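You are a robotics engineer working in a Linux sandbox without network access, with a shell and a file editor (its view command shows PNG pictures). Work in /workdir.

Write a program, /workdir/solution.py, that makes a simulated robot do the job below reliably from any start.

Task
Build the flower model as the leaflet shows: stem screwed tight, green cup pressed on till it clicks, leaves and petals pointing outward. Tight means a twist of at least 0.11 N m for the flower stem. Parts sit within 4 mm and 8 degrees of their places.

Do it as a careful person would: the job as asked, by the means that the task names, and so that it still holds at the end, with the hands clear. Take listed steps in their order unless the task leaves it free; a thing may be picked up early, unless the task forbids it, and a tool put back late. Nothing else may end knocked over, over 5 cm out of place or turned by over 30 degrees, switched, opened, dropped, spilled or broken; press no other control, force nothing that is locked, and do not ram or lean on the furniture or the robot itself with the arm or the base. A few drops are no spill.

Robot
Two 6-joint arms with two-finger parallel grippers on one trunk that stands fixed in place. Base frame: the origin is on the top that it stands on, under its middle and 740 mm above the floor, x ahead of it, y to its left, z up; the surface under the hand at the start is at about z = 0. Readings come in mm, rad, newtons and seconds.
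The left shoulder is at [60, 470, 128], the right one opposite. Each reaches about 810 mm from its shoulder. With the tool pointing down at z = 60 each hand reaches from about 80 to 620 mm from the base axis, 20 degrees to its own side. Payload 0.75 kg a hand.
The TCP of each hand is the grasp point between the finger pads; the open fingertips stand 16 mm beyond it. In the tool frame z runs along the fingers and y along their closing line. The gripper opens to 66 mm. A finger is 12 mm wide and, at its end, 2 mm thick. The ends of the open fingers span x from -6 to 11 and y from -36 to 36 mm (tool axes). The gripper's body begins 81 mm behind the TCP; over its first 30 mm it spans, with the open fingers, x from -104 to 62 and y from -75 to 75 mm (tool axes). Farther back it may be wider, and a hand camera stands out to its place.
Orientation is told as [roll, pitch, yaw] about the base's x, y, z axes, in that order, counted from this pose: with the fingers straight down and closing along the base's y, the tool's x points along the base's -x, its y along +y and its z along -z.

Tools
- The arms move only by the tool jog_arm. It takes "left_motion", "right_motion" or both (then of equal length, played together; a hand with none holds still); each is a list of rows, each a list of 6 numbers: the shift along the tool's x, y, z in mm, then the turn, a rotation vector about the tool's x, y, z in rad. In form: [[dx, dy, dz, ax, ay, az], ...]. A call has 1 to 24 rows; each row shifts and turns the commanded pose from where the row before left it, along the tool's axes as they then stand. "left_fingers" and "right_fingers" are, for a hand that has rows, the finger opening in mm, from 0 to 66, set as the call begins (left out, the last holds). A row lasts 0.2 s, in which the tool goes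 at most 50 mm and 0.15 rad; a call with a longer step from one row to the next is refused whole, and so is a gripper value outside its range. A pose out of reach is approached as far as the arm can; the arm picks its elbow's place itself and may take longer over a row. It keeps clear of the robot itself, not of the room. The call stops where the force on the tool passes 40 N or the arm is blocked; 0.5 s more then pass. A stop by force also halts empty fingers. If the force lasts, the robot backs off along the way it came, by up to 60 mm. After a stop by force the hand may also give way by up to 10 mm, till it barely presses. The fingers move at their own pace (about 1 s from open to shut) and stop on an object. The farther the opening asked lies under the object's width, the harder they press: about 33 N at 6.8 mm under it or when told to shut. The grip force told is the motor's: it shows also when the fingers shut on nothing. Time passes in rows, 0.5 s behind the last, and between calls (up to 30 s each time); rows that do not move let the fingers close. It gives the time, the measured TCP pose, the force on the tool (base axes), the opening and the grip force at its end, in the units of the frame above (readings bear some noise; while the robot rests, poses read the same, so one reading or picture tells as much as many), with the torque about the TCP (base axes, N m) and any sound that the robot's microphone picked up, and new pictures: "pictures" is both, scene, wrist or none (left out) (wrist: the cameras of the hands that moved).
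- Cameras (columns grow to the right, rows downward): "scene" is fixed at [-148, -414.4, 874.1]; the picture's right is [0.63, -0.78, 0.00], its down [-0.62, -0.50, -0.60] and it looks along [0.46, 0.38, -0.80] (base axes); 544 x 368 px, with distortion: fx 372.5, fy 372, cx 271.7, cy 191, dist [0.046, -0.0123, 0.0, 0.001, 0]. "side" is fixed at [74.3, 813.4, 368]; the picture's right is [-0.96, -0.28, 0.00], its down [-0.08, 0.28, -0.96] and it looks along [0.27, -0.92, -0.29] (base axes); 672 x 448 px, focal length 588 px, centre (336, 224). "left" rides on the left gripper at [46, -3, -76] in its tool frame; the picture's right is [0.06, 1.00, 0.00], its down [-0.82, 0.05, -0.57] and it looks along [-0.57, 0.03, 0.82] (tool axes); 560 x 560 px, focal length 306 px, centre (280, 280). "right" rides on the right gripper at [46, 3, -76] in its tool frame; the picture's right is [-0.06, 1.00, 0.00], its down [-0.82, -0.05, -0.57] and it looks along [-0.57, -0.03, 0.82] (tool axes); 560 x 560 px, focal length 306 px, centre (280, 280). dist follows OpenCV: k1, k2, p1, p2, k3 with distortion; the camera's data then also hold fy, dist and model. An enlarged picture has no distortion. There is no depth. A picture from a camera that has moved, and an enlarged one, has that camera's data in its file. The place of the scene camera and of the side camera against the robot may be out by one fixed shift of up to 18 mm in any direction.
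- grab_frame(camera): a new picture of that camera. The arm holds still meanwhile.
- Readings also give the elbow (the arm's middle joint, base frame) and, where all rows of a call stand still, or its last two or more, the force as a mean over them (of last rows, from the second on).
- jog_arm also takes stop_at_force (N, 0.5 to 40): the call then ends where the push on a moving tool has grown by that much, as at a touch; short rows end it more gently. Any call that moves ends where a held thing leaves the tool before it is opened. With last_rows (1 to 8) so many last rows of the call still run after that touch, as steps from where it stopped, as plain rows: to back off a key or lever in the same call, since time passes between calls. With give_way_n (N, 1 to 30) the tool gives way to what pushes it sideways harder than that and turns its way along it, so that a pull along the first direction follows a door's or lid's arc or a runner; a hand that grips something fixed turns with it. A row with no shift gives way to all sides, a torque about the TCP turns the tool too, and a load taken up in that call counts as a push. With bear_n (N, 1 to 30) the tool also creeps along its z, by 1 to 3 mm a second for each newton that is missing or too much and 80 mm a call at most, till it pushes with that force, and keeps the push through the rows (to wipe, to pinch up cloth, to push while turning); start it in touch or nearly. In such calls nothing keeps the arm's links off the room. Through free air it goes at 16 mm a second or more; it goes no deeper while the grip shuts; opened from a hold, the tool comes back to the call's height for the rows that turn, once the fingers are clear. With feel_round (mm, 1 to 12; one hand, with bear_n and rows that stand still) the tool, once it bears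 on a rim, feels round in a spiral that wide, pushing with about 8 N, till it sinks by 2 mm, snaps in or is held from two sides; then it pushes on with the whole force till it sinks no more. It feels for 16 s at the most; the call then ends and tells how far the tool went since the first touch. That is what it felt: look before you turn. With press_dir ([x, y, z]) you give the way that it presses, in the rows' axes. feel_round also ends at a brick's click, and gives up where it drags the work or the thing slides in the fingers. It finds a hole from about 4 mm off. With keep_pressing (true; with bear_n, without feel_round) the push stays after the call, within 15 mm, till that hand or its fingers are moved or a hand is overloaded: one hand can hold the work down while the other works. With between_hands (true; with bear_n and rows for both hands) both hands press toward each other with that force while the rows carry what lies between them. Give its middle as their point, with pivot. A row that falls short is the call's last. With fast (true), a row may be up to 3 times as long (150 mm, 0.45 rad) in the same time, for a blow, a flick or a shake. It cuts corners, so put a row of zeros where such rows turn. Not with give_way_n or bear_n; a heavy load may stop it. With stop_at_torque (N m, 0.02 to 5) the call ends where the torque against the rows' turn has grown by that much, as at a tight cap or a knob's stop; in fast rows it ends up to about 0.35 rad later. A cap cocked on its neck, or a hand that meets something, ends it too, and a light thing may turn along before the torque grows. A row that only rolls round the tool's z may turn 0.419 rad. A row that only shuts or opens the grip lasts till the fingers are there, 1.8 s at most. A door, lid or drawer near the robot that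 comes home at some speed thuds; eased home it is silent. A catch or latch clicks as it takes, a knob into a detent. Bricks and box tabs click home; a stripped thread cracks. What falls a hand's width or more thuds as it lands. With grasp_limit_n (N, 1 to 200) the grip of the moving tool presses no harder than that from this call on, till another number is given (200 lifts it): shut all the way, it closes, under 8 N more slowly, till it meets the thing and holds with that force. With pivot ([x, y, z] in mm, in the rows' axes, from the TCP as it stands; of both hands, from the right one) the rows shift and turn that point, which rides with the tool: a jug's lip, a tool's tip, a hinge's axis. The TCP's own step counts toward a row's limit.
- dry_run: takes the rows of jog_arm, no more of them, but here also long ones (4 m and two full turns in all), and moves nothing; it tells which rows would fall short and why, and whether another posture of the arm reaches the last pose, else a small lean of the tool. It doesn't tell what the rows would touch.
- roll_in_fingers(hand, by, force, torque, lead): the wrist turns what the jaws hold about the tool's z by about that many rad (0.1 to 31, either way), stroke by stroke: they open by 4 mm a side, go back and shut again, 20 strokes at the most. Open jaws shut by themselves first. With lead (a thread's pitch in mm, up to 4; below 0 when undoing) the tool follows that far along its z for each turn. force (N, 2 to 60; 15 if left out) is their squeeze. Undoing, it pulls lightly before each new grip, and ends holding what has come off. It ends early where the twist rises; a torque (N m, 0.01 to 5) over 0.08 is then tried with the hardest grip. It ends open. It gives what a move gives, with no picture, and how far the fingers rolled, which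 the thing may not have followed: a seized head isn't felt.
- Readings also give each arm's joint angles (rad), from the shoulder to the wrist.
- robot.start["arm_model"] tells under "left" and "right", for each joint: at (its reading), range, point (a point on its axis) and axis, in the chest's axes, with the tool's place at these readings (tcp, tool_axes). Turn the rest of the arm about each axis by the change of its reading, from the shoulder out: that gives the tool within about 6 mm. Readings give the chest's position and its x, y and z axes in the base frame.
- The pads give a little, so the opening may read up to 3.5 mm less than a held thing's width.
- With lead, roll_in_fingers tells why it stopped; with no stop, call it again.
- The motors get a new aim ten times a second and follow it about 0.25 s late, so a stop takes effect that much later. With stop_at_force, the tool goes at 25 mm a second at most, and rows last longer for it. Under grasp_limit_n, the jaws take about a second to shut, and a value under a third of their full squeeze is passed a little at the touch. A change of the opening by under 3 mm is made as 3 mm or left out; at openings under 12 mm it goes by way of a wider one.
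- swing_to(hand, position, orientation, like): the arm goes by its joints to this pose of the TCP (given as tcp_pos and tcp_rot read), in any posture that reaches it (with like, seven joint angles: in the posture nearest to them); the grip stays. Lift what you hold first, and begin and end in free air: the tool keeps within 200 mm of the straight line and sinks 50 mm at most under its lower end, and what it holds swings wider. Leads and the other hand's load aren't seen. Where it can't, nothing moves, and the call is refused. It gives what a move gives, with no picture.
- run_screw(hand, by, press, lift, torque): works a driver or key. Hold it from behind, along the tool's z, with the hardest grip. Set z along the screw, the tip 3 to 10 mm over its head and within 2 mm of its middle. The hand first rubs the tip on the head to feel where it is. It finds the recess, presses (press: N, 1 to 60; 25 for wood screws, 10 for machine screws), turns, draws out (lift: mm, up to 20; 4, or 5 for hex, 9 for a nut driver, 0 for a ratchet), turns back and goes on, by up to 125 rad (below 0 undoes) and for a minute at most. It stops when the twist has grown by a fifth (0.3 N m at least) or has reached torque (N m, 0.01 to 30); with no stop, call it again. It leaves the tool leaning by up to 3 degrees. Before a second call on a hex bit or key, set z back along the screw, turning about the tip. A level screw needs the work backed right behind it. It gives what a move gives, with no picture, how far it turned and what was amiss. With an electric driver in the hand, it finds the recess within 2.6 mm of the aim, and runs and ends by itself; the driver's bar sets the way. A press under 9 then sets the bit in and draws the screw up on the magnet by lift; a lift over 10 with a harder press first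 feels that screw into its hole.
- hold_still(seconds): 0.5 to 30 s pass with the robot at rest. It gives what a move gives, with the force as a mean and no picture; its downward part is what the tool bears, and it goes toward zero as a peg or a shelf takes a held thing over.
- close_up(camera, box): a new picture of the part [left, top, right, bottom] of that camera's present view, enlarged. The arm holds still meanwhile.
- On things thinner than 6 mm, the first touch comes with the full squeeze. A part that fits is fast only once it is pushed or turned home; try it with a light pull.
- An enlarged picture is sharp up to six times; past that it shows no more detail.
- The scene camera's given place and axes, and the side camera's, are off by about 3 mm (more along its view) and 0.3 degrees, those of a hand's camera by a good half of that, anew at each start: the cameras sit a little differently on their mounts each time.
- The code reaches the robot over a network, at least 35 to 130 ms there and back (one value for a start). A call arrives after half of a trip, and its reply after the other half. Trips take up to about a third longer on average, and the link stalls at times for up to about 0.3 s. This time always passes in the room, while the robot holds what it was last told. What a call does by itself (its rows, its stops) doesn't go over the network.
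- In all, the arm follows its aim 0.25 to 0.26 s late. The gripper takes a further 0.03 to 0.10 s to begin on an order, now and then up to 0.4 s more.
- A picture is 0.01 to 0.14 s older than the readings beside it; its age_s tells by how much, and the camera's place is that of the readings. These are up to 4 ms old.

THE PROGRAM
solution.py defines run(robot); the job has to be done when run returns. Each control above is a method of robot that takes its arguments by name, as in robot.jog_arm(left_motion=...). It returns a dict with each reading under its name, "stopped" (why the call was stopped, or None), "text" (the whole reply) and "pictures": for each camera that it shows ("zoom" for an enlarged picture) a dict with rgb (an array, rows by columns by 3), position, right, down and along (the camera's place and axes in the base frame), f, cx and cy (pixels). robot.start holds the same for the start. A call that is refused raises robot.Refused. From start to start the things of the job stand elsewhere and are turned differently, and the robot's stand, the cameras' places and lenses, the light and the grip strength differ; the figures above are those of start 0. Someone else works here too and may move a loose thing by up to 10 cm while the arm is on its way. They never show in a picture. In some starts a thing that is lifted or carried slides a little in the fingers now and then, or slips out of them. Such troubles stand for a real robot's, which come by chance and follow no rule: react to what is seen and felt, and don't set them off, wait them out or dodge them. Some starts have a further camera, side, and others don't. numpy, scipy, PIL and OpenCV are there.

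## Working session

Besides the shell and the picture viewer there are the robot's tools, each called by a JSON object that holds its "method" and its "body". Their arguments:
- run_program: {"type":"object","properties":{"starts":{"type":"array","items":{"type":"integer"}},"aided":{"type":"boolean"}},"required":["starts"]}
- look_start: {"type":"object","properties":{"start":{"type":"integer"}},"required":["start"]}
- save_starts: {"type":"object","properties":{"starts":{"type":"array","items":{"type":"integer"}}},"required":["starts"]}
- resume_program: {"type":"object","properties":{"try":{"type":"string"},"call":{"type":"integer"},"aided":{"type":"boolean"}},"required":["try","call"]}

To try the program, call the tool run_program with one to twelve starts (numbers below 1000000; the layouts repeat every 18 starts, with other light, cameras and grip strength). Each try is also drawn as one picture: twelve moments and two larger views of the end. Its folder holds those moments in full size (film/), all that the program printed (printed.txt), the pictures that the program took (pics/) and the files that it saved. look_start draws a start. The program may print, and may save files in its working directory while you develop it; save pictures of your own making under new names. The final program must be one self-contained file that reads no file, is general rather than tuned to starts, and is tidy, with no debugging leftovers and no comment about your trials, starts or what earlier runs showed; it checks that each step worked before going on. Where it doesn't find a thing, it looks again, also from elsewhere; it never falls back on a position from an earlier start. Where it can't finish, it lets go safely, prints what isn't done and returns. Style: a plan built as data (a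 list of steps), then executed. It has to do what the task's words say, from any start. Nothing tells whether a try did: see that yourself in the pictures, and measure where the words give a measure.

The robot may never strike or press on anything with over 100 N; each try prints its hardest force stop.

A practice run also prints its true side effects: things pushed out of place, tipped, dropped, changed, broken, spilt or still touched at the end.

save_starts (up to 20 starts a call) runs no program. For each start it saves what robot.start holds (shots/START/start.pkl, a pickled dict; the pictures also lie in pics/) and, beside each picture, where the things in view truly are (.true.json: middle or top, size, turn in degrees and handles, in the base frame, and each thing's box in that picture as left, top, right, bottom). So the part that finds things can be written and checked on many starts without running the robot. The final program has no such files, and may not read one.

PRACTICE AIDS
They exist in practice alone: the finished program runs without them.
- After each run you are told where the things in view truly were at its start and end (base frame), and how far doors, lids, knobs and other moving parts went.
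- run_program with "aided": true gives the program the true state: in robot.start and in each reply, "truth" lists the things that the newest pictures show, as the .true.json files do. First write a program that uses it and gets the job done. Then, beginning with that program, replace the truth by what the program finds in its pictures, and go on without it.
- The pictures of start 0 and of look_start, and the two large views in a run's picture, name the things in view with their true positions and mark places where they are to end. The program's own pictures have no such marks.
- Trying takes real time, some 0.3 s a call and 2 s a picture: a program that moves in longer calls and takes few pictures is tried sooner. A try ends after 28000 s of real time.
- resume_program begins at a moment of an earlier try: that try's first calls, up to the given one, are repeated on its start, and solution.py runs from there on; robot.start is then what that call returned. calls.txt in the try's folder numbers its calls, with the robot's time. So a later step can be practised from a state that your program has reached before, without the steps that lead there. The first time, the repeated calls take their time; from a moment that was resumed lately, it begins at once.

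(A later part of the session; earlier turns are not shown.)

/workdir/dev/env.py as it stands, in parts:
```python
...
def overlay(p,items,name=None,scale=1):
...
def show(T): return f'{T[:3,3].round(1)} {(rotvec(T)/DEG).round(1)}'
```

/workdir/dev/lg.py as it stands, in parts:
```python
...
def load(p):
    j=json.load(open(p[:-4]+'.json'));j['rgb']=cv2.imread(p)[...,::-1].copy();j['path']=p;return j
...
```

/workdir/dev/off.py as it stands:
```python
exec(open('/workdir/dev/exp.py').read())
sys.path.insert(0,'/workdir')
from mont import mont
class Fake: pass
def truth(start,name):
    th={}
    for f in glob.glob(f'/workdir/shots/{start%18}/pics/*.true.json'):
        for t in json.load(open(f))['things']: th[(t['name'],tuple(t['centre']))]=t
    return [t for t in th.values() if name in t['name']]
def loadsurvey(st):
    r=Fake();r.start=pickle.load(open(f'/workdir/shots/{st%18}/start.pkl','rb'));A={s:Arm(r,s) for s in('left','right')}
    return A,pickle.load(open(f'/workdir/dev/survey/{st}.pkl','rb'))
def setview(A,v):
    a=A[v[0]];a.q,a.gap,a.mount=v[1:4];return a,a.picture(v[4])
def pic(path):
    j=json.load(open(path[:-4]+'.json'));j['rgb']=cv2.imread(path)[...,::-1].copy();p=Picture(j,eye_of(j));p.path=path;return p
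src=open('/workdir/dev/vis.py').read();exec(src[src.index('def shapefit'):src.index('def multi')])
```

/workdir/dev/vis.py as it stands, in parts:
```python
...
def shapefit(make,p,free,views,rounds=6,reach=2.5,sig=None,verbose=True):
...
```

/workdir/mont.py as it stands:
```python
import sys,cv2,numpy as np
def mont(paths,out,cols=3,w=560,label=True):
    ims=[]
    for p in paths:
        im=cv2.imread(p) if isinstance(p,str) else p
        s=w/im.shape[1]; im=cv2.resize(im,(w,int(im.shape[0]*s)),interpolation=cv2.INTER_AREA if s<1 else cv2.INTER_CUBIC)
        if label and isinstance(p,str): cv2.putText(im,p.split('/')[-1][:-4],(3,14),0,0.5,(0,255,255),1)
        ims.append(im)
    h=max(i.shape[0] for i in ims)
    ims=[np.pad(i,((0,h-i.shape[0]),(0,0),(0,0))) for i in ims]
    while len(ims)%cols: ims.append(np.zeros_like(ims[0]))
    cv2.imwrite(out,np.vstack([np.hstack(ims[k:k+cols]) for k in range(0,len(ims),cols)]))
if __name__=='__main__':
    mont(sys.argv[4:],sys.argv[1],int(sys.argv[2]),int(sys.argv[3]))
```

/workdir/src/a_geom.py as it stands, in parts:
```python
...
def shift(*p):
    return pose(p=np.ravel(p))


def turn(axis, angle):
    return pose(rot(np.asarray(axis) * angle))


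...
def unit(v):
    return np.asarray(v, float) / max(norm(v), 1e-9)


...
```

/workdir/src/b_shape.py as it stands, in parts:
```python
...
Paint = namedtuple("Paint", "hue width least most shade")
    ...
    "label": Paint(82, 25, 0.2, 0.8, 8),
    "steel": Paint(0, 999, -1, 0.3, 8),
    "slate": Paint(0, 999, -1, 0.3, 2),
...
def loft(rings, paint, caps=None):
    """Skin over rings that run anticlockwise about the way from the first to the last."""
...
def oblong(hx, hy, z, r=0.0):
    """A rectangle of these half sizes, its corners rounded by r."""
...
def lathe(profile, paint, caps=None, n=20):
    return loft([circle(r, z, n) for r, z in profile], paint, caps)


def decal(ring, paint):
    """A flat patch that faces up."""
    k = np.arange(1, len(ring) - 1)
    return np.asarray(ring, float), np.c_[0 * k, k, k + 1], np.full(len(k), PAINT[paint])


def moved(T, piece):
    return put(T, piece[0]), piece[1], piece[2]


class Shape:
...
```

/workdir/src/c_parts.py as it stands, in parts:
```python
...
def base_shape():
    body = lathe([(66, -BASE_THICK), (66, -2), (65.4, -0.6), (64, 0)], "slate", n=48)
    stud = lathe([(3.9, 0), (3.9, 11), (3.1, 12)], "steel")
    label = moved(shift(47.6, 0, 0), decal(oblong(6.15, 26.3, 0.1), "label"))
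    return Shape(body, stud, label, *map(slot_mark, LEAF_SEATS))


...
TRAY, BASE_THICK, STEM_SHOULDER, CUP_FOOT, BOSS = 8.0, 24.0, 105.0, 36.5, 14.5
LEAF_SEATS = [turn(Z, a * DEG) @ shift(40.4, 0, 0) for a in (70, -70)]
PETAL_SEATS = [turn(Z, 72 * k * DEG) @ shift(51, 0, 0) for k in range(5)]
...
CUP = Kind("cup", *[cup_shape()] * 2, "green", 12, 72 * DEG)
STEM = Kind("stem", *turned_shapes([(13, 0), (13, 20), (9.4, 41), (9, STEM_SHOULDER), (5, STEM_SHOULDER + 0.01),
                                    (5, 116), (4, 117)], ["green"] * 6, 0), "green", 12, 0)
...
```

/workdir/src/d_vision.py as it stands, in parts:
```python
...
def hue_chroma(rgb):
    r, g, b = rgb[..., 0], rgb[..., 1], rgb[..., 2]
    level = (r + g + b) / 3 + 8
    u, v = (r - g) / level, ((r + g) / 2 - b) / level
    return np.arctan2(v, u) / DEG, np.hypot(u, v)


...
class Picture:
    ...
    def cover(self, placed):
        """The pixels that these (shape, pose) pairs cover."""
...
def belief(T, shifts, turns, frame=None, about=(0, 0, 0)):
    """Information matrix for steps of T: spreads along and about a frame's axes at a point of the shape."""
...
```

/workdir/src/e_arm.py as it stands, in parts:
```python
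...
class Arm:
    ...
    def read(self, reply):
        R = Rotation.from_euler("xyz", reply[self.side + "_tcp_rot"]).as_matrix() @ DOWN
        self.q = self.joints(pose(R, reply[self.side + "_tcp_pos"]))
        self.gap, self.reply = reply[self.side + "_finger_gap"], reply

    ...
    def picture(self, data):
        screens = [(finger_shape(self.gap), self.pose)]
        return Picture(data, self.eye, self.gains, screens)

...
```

View /workdir/v/a.png

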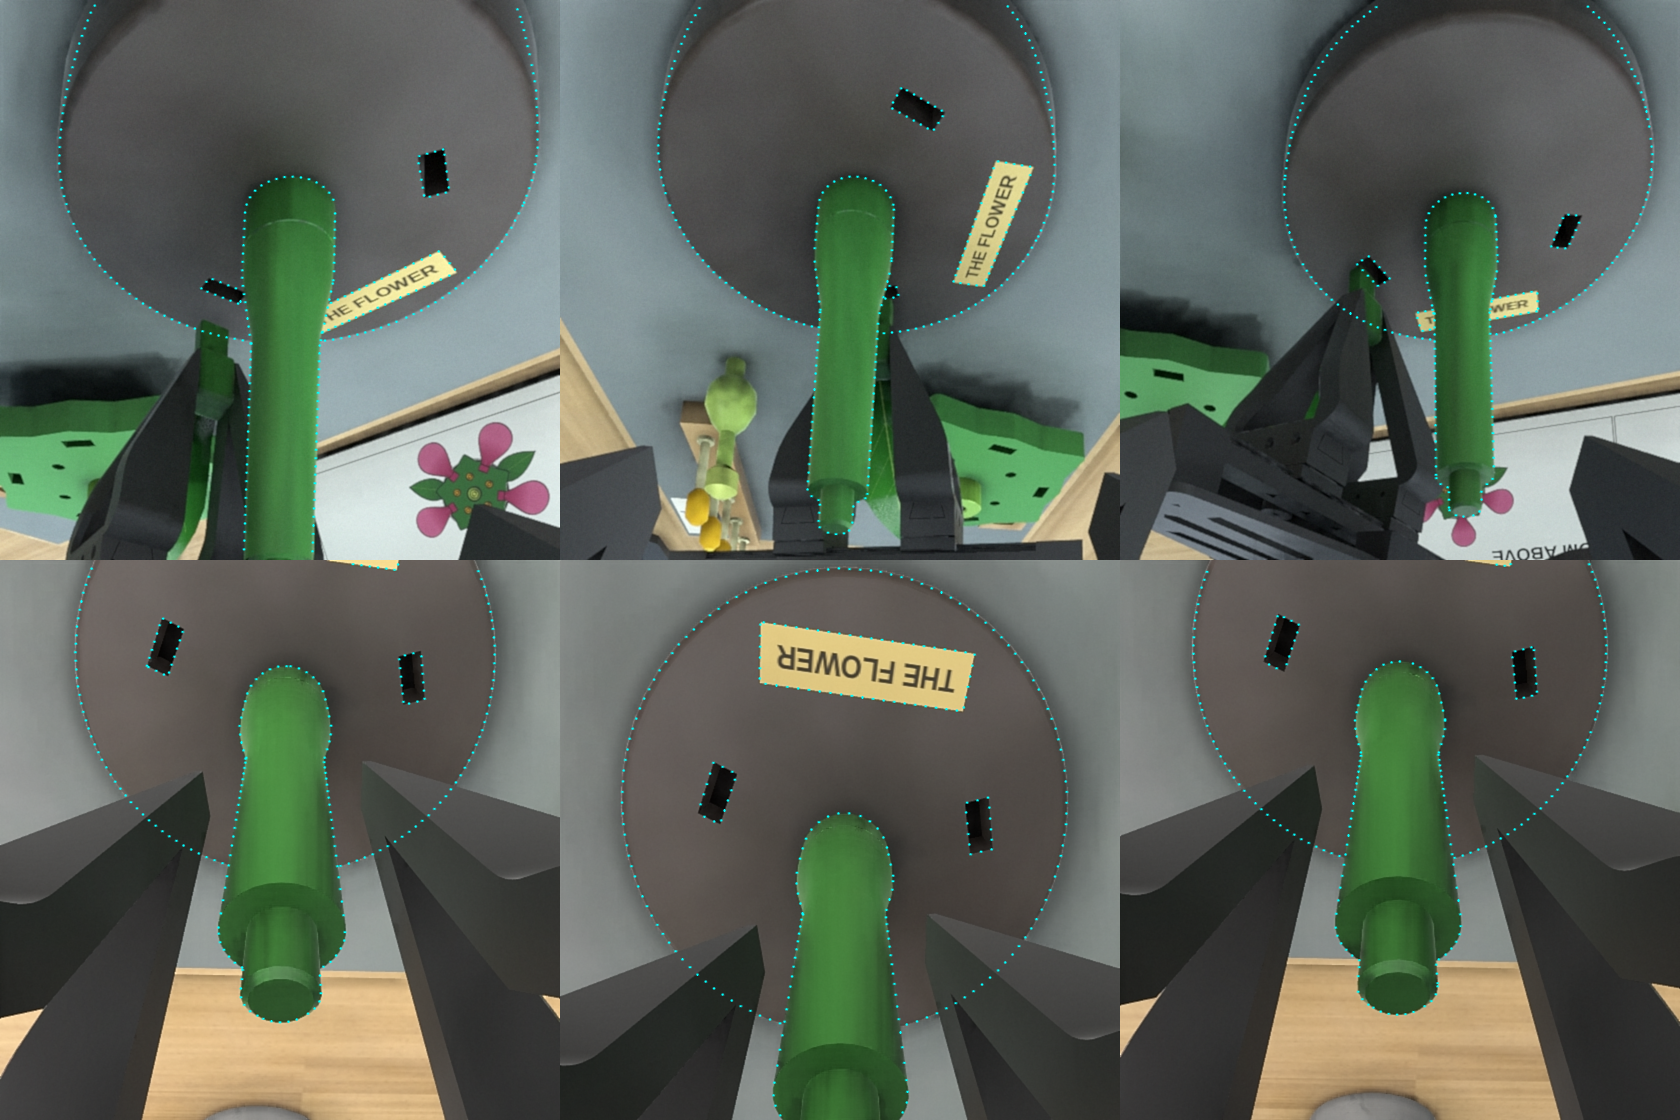

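```bash
cd /workdir; python - <<'E'
s=open('src/c_parts.py').read()
s=s.replace('lathe([(66, -BASE_THICK), (66, -2), (65.4, -0.6), (64, 0)], "slate", n=48)','lathe([(65, -BASE_THICK), (65.7, -3), (65.1, -0.8), (63.5, 0)], "slate", n=48)')
s=s.replace('shift(47.6, 0, 0), decal(oblong(6.15, 26.3, 0.1)','shift(47, 0, 0), decal(oblong(6.05, 26.05, 0.1)').replace('shift(40.4, 0, 0)','shift(40, 0, 0)')
s=s.replace('(13, 20), (9.4, 41)','(13, 21), (9.5, 41.5)')
open('src/c_parts.py','w').write(s)
s=open('src/b_shape.py').read()
s=s.replace('''    "steel":''','''    "wood": Paint(58, 25, 0.18, 0.9, 6),
    "felt": Paint(0, 999, -1, 0.3, 3),
    "paper": Paint(0, 999, -1, 0.25, 8),
    "steel":''')
open('src/b_shape.py','w').write(s)
E
cat > dev/m_tray2.py <<'E'
exec(open('/workdir/dev/off.py').read())
def make(p):
    P=[decal(oblong(p['hx'],p['hy'],0),'felt'),loft([oblong(p['hx']+5,p['hy']+5,z) for z in(-8,-0.1)],'wood')]
    def block(x,y,hx,hy,h): return moved(shift(x,y,0),loft([oblong(hx,hy,z) for z in(0,h)],'wood'))
    for x,y in((-90,120),(-5,120),(80,120),(-50,0),(40,0)): P+=[block(x+p['dx'],y+p['py'],p['bx'],p['by'],p['h']),moved(shift(x+p['dx'],y+p['py'],p['h']),decal(oblong(7.5,3.5,.02),'hole'))]
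    for x in(45,110): P+=[block(x+p['dx'],p['ly'],p['bx'],p['by'],p['h']),moved(shift(x+p['dx'],p['ly'],p['h']),decal(oblong(7.5,3.5,.02),'hole'))]
    P+=[block(p['sx'],p['sy'],p['sw'],p['sw'],p['h']),block(p['rx'],p['ry'],p['rw'],p['rl'],p['rh'])]
    return Shape(*P)
p=dict(hx=150,hy=375,dx=0,py=238,ly=-262,bx=18,by=13,h=15,sx=-30,sy=-290,sw=15,rx=-97,ry=-249,rw=12,rl=104,rh=12)
views=[];S=make(p)
for st in(0,7,10,3):
    A,V=loadsurvey(st);c=truth(st,'cup')[0]['centre']
    for v in V:
        a,P=setview(A,v);T=shift(c[0]-50,c[1]+165,8)
        r=fit([P],S,T,30,belief(T,25,0.06),count=400);print(st,v[0],'%.2f'%r.score,r.seen,show(r.pose))
        if r.score>0.4 and r.seen>250: views.append([P,r.pose,belief(r.pose,20,0.06)])
for rep in range(2): p=shapefit(make,p,list(p),views,rounds=6,reach=4-rep,verbose=rep)
S=make(p);mont([overlay(P,[(S,T)]) for P,T,_ in views[:6]],'/workdir/v/a.png',3,560)
E
rm -f v/*.png; python dev/m_tray2.py
```

```text
0 left 0.40 734 [344.7 -16.8  15.2] [ 1.  -1.2 -0.8]
0 left 1.00 69 [353.4  -8.4  30. ] [ 1.3  1.6 -1. ]
0 left 0.45 480 [349.7 -32.1  22. ] [-0.5 -0.9 -1.1]
0 left 0.65 162 [353.  -27.9  15.1] [ 3.3 -1.5 -1.2]
0 left 0.60 460 [355.4 -37.4   9.8] [ 1.7 -5.2 -0.5]
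0 right 0.62 715 [373.9 -15.3  16.2] [ 2.1  1.2 -3.6]
0 right 1.00 451 [348.6 -47.5  35.2] [-0.4  1.8 -3.6]
0 right 0.43 389 [347.8 -38.2  23.5] [ 3.9  2.1 -3. ]
0 right 0.73 427 [356. -26.   8.] [ 1.5  0.4 -3.5]
0 right 0.65 553 [343.8 -57.8   6. ] [ 0.6  0.1 -2.7]
7 left 0.66 758 [356.3 -36.8   6.9] [-0.4  1.9  0.7]
7 left 0.91 102 [351.5  -1.3  29. ] [0.9 2.  0.8]
7 left 0.37 473 [350.2 -26.6  32.6] [-2.9 -2.   1.3]
7 left 0.29 167 [377.1 -17.7  24.2] [-4.3  0.3  4. ]
7 left 0.62 473 [346.1 -22.3  12.6] [ 0.2 -0.6  0.5]
7 right 0.66 735 [338.5 -34.9  -8.9] [-1.1  0.7  0.8]
7 right 0.87 50 [356.1 -29.8  36.4] [-0.   1.9  0.8]
7 right 0.57 395 [353.2 -33.3  20.9] [-0.1  3.6  0.8]
7 right 0.77 117 [351.1 -35.1  -0.1] [-1.4  2.   0.5]
7 right 0.63 553 [353.8 -23.    9.8] [ 0.6 -1.5  1.1]
10 left 0.64 765 [367.3 -34.    4.9] [-0.1  0.   0.8]
10 left 1.00 81 [357.  -15.1  39.5] [0.5 2.3 1.2]
10 left 0.54 487 [354.  -43.9  20.7] [-0.7  2.9  1.1]
10 left 0.42 159 [356.2 -30.8  29.3] [-1.4  1.1 -0.6]
10 left 0.70 455 [349.4 -41.2  10.9] [-0.1  0.4  1.7]
10 right 0.58 722 [340.8 -36.9 -10.4] [-1.4  0.1  1.2]
10 right 1.00 44 [358.2 -29.8  32.1] [-0.3  1.6  0.9]
10 right 0.50 404 [354.8 -29.7  19.7] [-0.6  3.1  1.1]
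10 right 0.76 149 [352.  -35.1  -2.5] [-1.7  1.3  0.8]
10 right 0.55 546 [356.5 -19.9   9.2] [ 0.3 -2.2  1.1]
3 left 0.16 748 [342.9 -43.6   6.4] [ 0.5  2.  -1. ]
3 left 0.82 106 [362.5 -45.3  27.4] [0.7 1.4 3.3]
3 left 0.33 492 [363.  -51.   26.3] [-2.7  0.5  2.8]
3 left 0.16 148 [330.4 -47.4   0.9] [-1.3  0.4  1.6]
3 left 0.62 439 [355.6 -59.7  20.2] [-1.1  0.1  3.9]
3 right 0.17 730 [354.1 -31.   -3.5] [-1.6  0.6  0.5]
3 right 0.16 79 [322.7 -50.8  13.7] [0.1 0.3 2.6]
3 right 0.17 359 [331.1 -38.9  26. ] [-0.7 -2.9  0.4]
3 right 0.25 407 [342.6 -36.2  29.8] [-3.7 -1.4 -0. ]
3 right 0.25 546 [322.2 -19.9  25.8] [ 0.4 -0.3  1.9]
res mm [0.64 0.31 0.45 0.09 0.38 0.24 0.55 0.45 0.45 0.44 0.4  0.39 0.4  0.38 0.44 0.31 0.2  0.5  0.29]
hx=149.07(0.22), hy=374.75(0.71), dx=4.87(0.19), py=235.88(0.70), ly=-265.59(0.66), bx=16.98(0.14), by=11.73(0.11), h=14.64(0.32), sx=-28.13(0.31), sy=-290.94(0.68), sw=13.87(0.16), rx=-93.66(0.23), ry=-249.87(0.69), rw=11.13(0.12), rl=100.48(0.35), rh=18.02(0.65)
```

View /workdir/v/a.png

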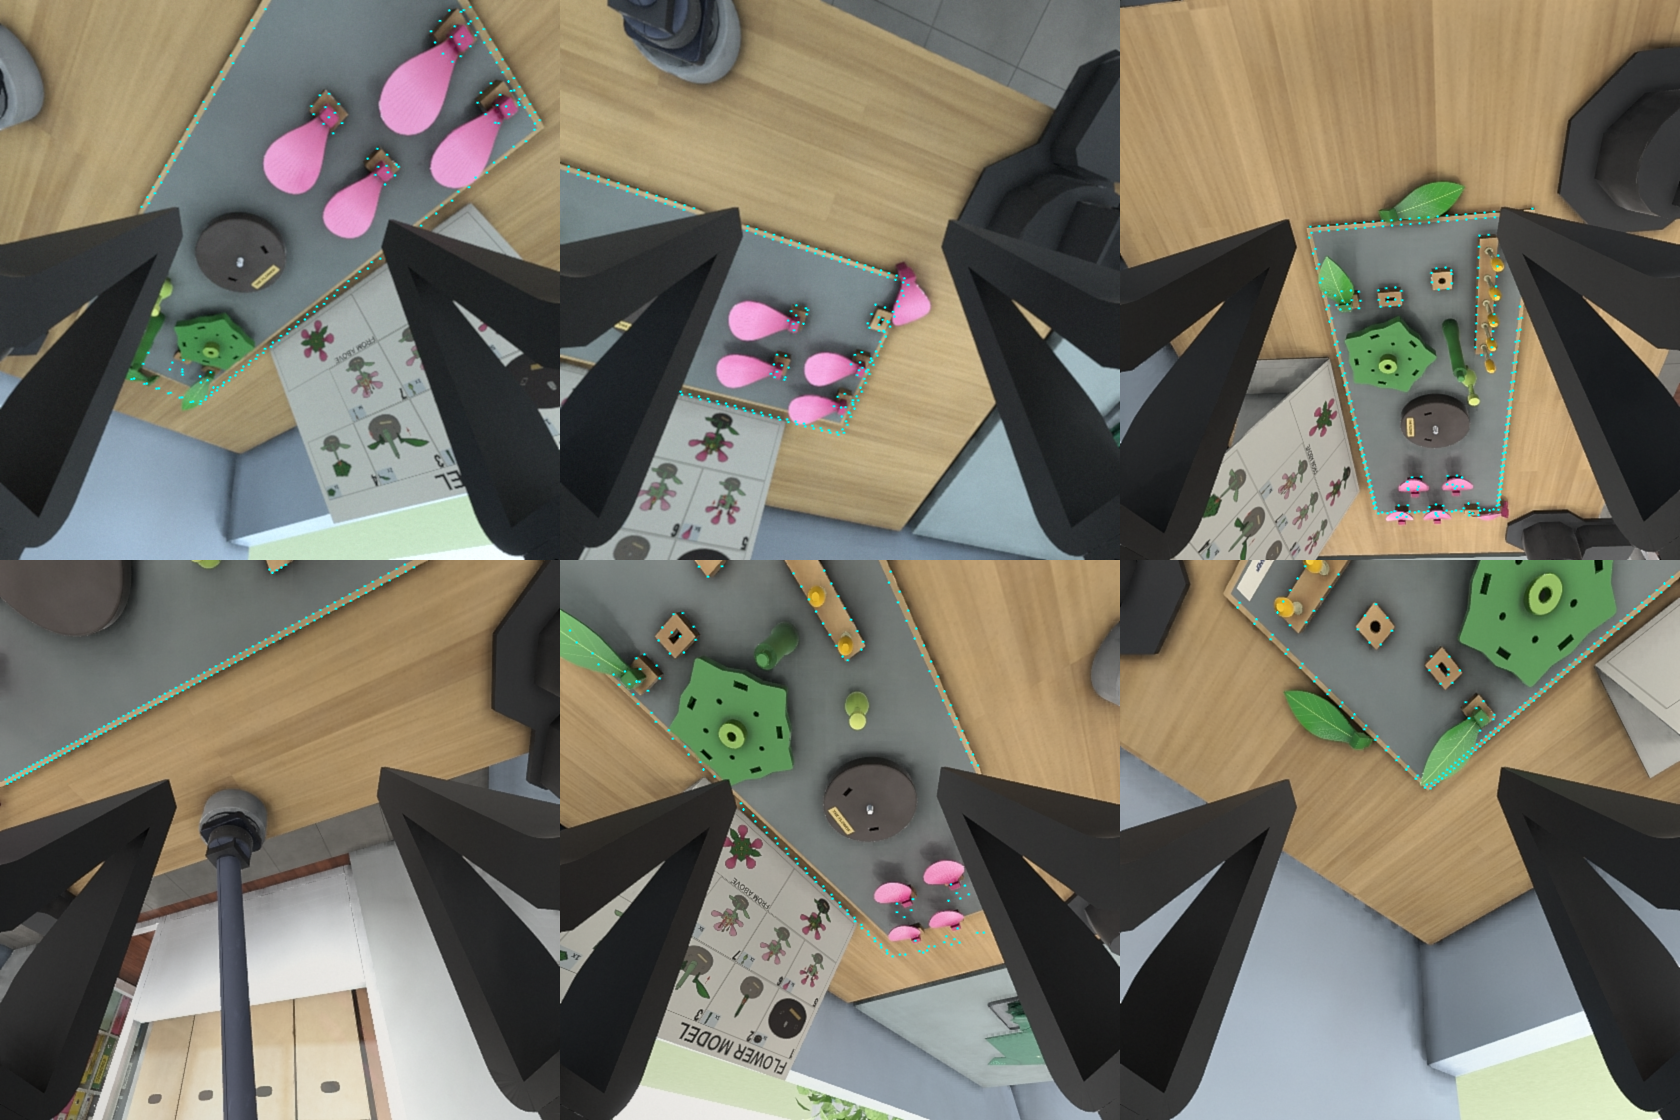

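```bash
cd /workdir; cat > dev/m_leaflet.py <<'E'
exec(open('/workdir/dev/off.py').read())
def make(p):
    return Shape(moved(shift(0,0,p['z'])@turn(Y,-p['a']*DEG)@shift(p['h']/2,0,0),decal(oblong(p['h']/2,p['w'],0),'paper')))
p=dict(z=2,a=68,h=297,w=210)
A,V=loadsurvey(0);E=pickle.load(open('/workdir/dev/err0.pkl','rb'));A['left'].errors,A['right'].errors=E
Ps=[setview(A,v)[1] for v in V];T=shift(522,41,0)@turn(Z,-1.7*DEG)
for a in(55,62,68,75):
    p['a']=a;r=fit(Ps,make(p),T,25,belief(T,(20,20,1),(.001,.001,.1)));print(a,r.score,r.seen,show(r.pose))
p['a']=68;views=[[P,T,belief(T,2,0.005)] for P in Ps]
p=shapefit(make,p,['a','h','w'],views,rounds=8,reach=25,sig=dict(a=10,h=30,w=10))
S=make(p);mont([overlay(P,[(S,T)]) for P,T,_ in [views[k] for k in(0,2,4,5,7,9)]],'/workdir/v/a.png',3,450)
E
rm -f v/*.png; python dev/m_leaflet.py
```

```text
55 0.6617383955129912 1167 [520.6  41.6   5.9] [ 0.  -0.  -1.4]
62 0.7435435189821743 1196 [522.7  40.8   1.8] [ 0.1  0.  -1.4]
68 0.5825650311365821 1235 [522.6  39.4   1.8] [ 0.   0.  -1.5]
75 0.5107512984020608 1242 [522.4  37.5   2.1] [ 0.  -0.  -1.5]
res mm [0.1  0.07 0.06 0.1  0.14 0.08 0.06 0.28]
a=60.11(0.23), h=306.43(1.03), w=211.96(0.51)
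```

View /workdir/v/a.png

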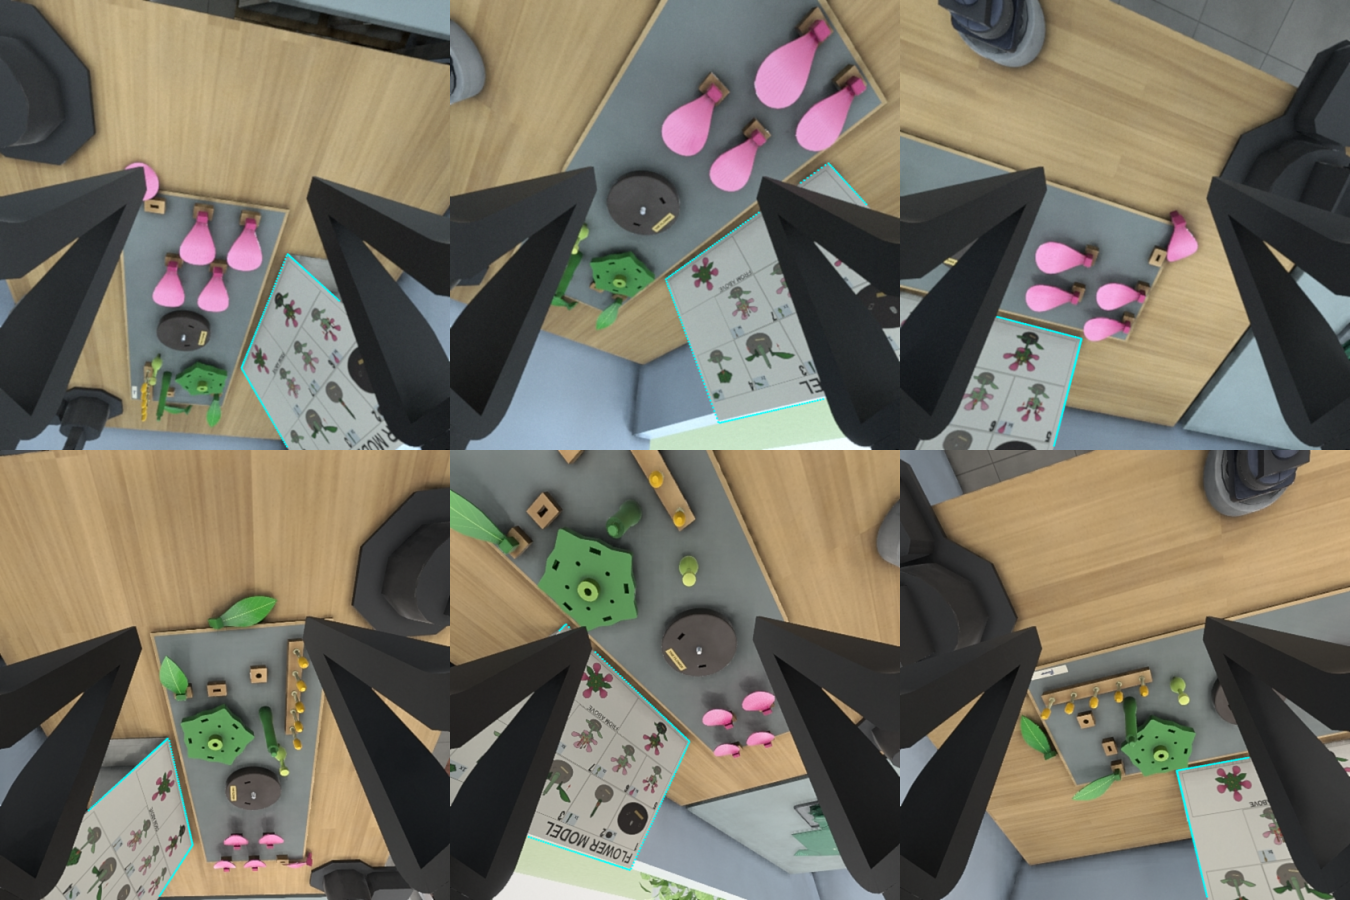

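```bash
cd /workdir; cat > dev/m_col.py <<'E'
exec(open('/workdir/dev/off.py').read())
for st in range(18):
    s=pickle.load(open(f'/workdir/shots/{st}/start.pkl','rb'));r=Fake();r.start=s;o=''
    for side in('left','right'):
        a=Arm(r,side);P=a.picture(s['pictures'][side]);m=cv2.erode(P.cover(P.screens).astype(np.uint8),np.ones((25,25)))>0
        px=P.rgb[m];lv=px.mean(1);px=px[(lv<np.percentile(lv,70))&(lv>np.percentile(lv,25))];f=px.mean(0)
        o+=f' | {side[0]} fing {f.mean():.0f} {(f/f.mean()).round(2)}'
        for g in(np.ones(3),f.mean()/f*[0.985,0.99,1.025]):
            h,c=hue_chroma(cv2.GaussianBlur(P.rgb*g.astype(np.float32),(0,0),1.5));w=(abs(h-58)<25)&(c>0.22)&~m
            if w.sum()>3000: o+=f' wood {np.median(h[w]):.0f} {np.median(c[w]):.2f}'
    print(st,o)
E
python dev/m_col.py
```

```text
0  | l fing 43 [0.94 1.01 1.04] wood 68 0.31 wood 60 0.35 | r fing 36 [1.02 1.01 0.97] wood 63 0.42 wood 62 0.34
1  | l fing 26 [1.02 1.02 0.96] wood 63 0.44 wood 59 0.37 | r fing 46 [1.09 1.01 0.9 ] wood 59 0.52 wood 61 0.33
2  | l fing 32 [1.05 1.   0.94] wood 60 0.46 wood 62 0.35 | r fing 34 [0.97 1.   1.03] wood 65 0.34 wood 62 0.36
3  | l fing 30 [0.97 0.99 1.04] wood 62 0.36 wood 61 0.39 | r fing 28 [0.89 1.   1.11] wood 68 0.28 wood 57 0.42
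4  | l fing 25 [0.97 1.02 1.01] wood 66 0.37 wood 59 0.38 | r fing 23 [0.96 1.01 1.03] wood 65 0.37 wood 58 0.40
5  | l fing 26 [0.98 1.   1.02] wood 63 0.37 wood 62 0.37 | r fing 27 [0.98 1.   1.02] wood 62 0.37 wood 59 0.38
6  | l fing 28 [1.05 1.   0.96] wood 59 0.47 wood 61 0.37 | r fing 31 [1.   0.99 1.01] wood 61 0.39 wood 61 0.37
7  | l fing 38 [1.05 1.02 0.93] wood 62 0.46 wood 60 0.34 | r fing 36 [1.04 1.03 0.93] wood 64 0.46 wood 59 0.35
8  | l fing 25 [1.   0.99 1.01] wood 59 0.40 wood 60 0.38 | r fing 30 [0.98 1.   1.02] wood 63 0.36 wood 60 0.37
9  | l fing 27 [0.97 0.99 1.03] wood 61 0.35 wood 60 0.37 | r fing 27 [0.95 1.01 1.04] wood 64 0.33 wood 58 0.37
10  | l fing 36 [0.99 1.   1.01] wood 62 0.38 wood 61 0.36 | r fing 41 [0.96 1.01 1.04] wood 66 0.33 wood 60 0.37
11  | l fing 27 [1.01 1.   0.99] wood 62 0.41 wood 60 0.37 | r fing 22 [0.96 1.01 1.03] wood 64 0.39 wood 58 0.41
12  | l fing 29 [0.97 0.99 1.04] wood 59 0.37 wood 59 0.39 | r fing 34 [0.98 0.98 1.04] wood 59 0.37 wood 60 0.38
13  | l fing 30 [1.01 1.01 0.98] wood 62 0.41 wood 59 0.36 | r fing 30 [0.96 1.03 1.01] wood 68 0.36 wood 58 0.38
14  | l fing 32 [0.99 1.02 1.  ] wood 65 0.40 wood 60 0.38 | r fing 42 [1.03 1.02 0.96] wood 64 0.42 wood 61 0.34
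15  | l fing 33 [0.95 0.99 1.06] wood 61 0.33 wood 59 0.39 | r fing 38 [1.02 0.99 0.99] wood 57 0.41 wood 59 0.36
16  | l fing 27 [1.07 1.   0.93] wood 59 0.46 wood 61 0.34 | r fing 41 [1.05 1.   0.95] wood 61 0.44 wood 62 0.33
17  | l fing 28 [1.05 1.   0.95] wood 60 0.46 wood 61 0.36 | r fing 29 [1.06 1.01 0.93] wood 60 0.47 wood 60 0.34
```

```bash
cd /workdir; cat > dev/m_rests.py <<'E'
exec(open('/workdir/dev/off.py').read())
for K in(PETAL,LEAF,PISTIL,STAMEN,STEM,CUP):
    S=K.shape;c=S.points[S.faces];v=np.einsum('ij,ij->i',c[:,0],np.cross(c[:,1],c[:,2]))/6;com=(c.sum(1)/4*v[:,None]).sum(0)/v.sum()
    H=ConvexHull(S.points);rng=np.random.default_rng(0);res={}
    P=S.points[H.vertices]-com
    for k in range(300):
        d=unit(rng.normal(size=3))
        for it in range(400):
            h=P@d;w=np.exp((h-h.max())/0.05);g=(P*w[:,None]).sum(0)/w.sum();g-=d*(g@d);d=unit(d-g*0.004*(1-it/410))
        up=-d
        key=(round(math.degrees(math.acos(up[2]))/6)*6,) if K.period<1.5 else (round(math.degrees(math.atan2(up[1],up[2]))/8)*8,round(math.degrees(-math.asin(up[0]))/6)*6)
        res.setdefault(key,[]).append((P@d).max())
    print(K.name,com.round(1),round(v.sum()),{k:(len(x),round(float(np.mean(x)),1)) for k,x in sorted(res.items()) if len(x)>2})
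E
python dev/m_rests.py
```

```text
petal [32.6 -0.  21.3] 14265 {(-176, -18): (33, 9.2), (-88, -24): (12, 22.0), (-80, -18): (15, 21.9), (0, 30): (108, 15.1), (80, -18): (12, 21.8), (88, -24): (14, 21.9), (176, -18): (106, 9.2)}
leaf [27.9  0.  24.2] 12165 {(-176, -24): (135, 8.1), (-88, -18): (10, 18.2), (-80, -12): (14, 18.1), (-48, 24): (8, 16.1), (-48, 30): (44, 16.0), (0, 36): (24, 16.2), (48, 30): (37, 16.0), (80, -12): (15, 18.1), (88, -18): (12, 18.2)}
pistil [ 0.  -0.  20.1] 15139 {(96,): (299, 12.1)}
stamen [-0.  -0.  35.9] 4402 {(90,): (300, 6.7)}
stem [ 0.  -0.  45.7] 36756 {(0,): (6, 45.7), (90,): (294, 11.7)}
cup [ 0.   0.  -7.9] 226309 {(0,): (135, 28.6), (90,): (32, 63.0), (180,): (133, 22.5)}
```

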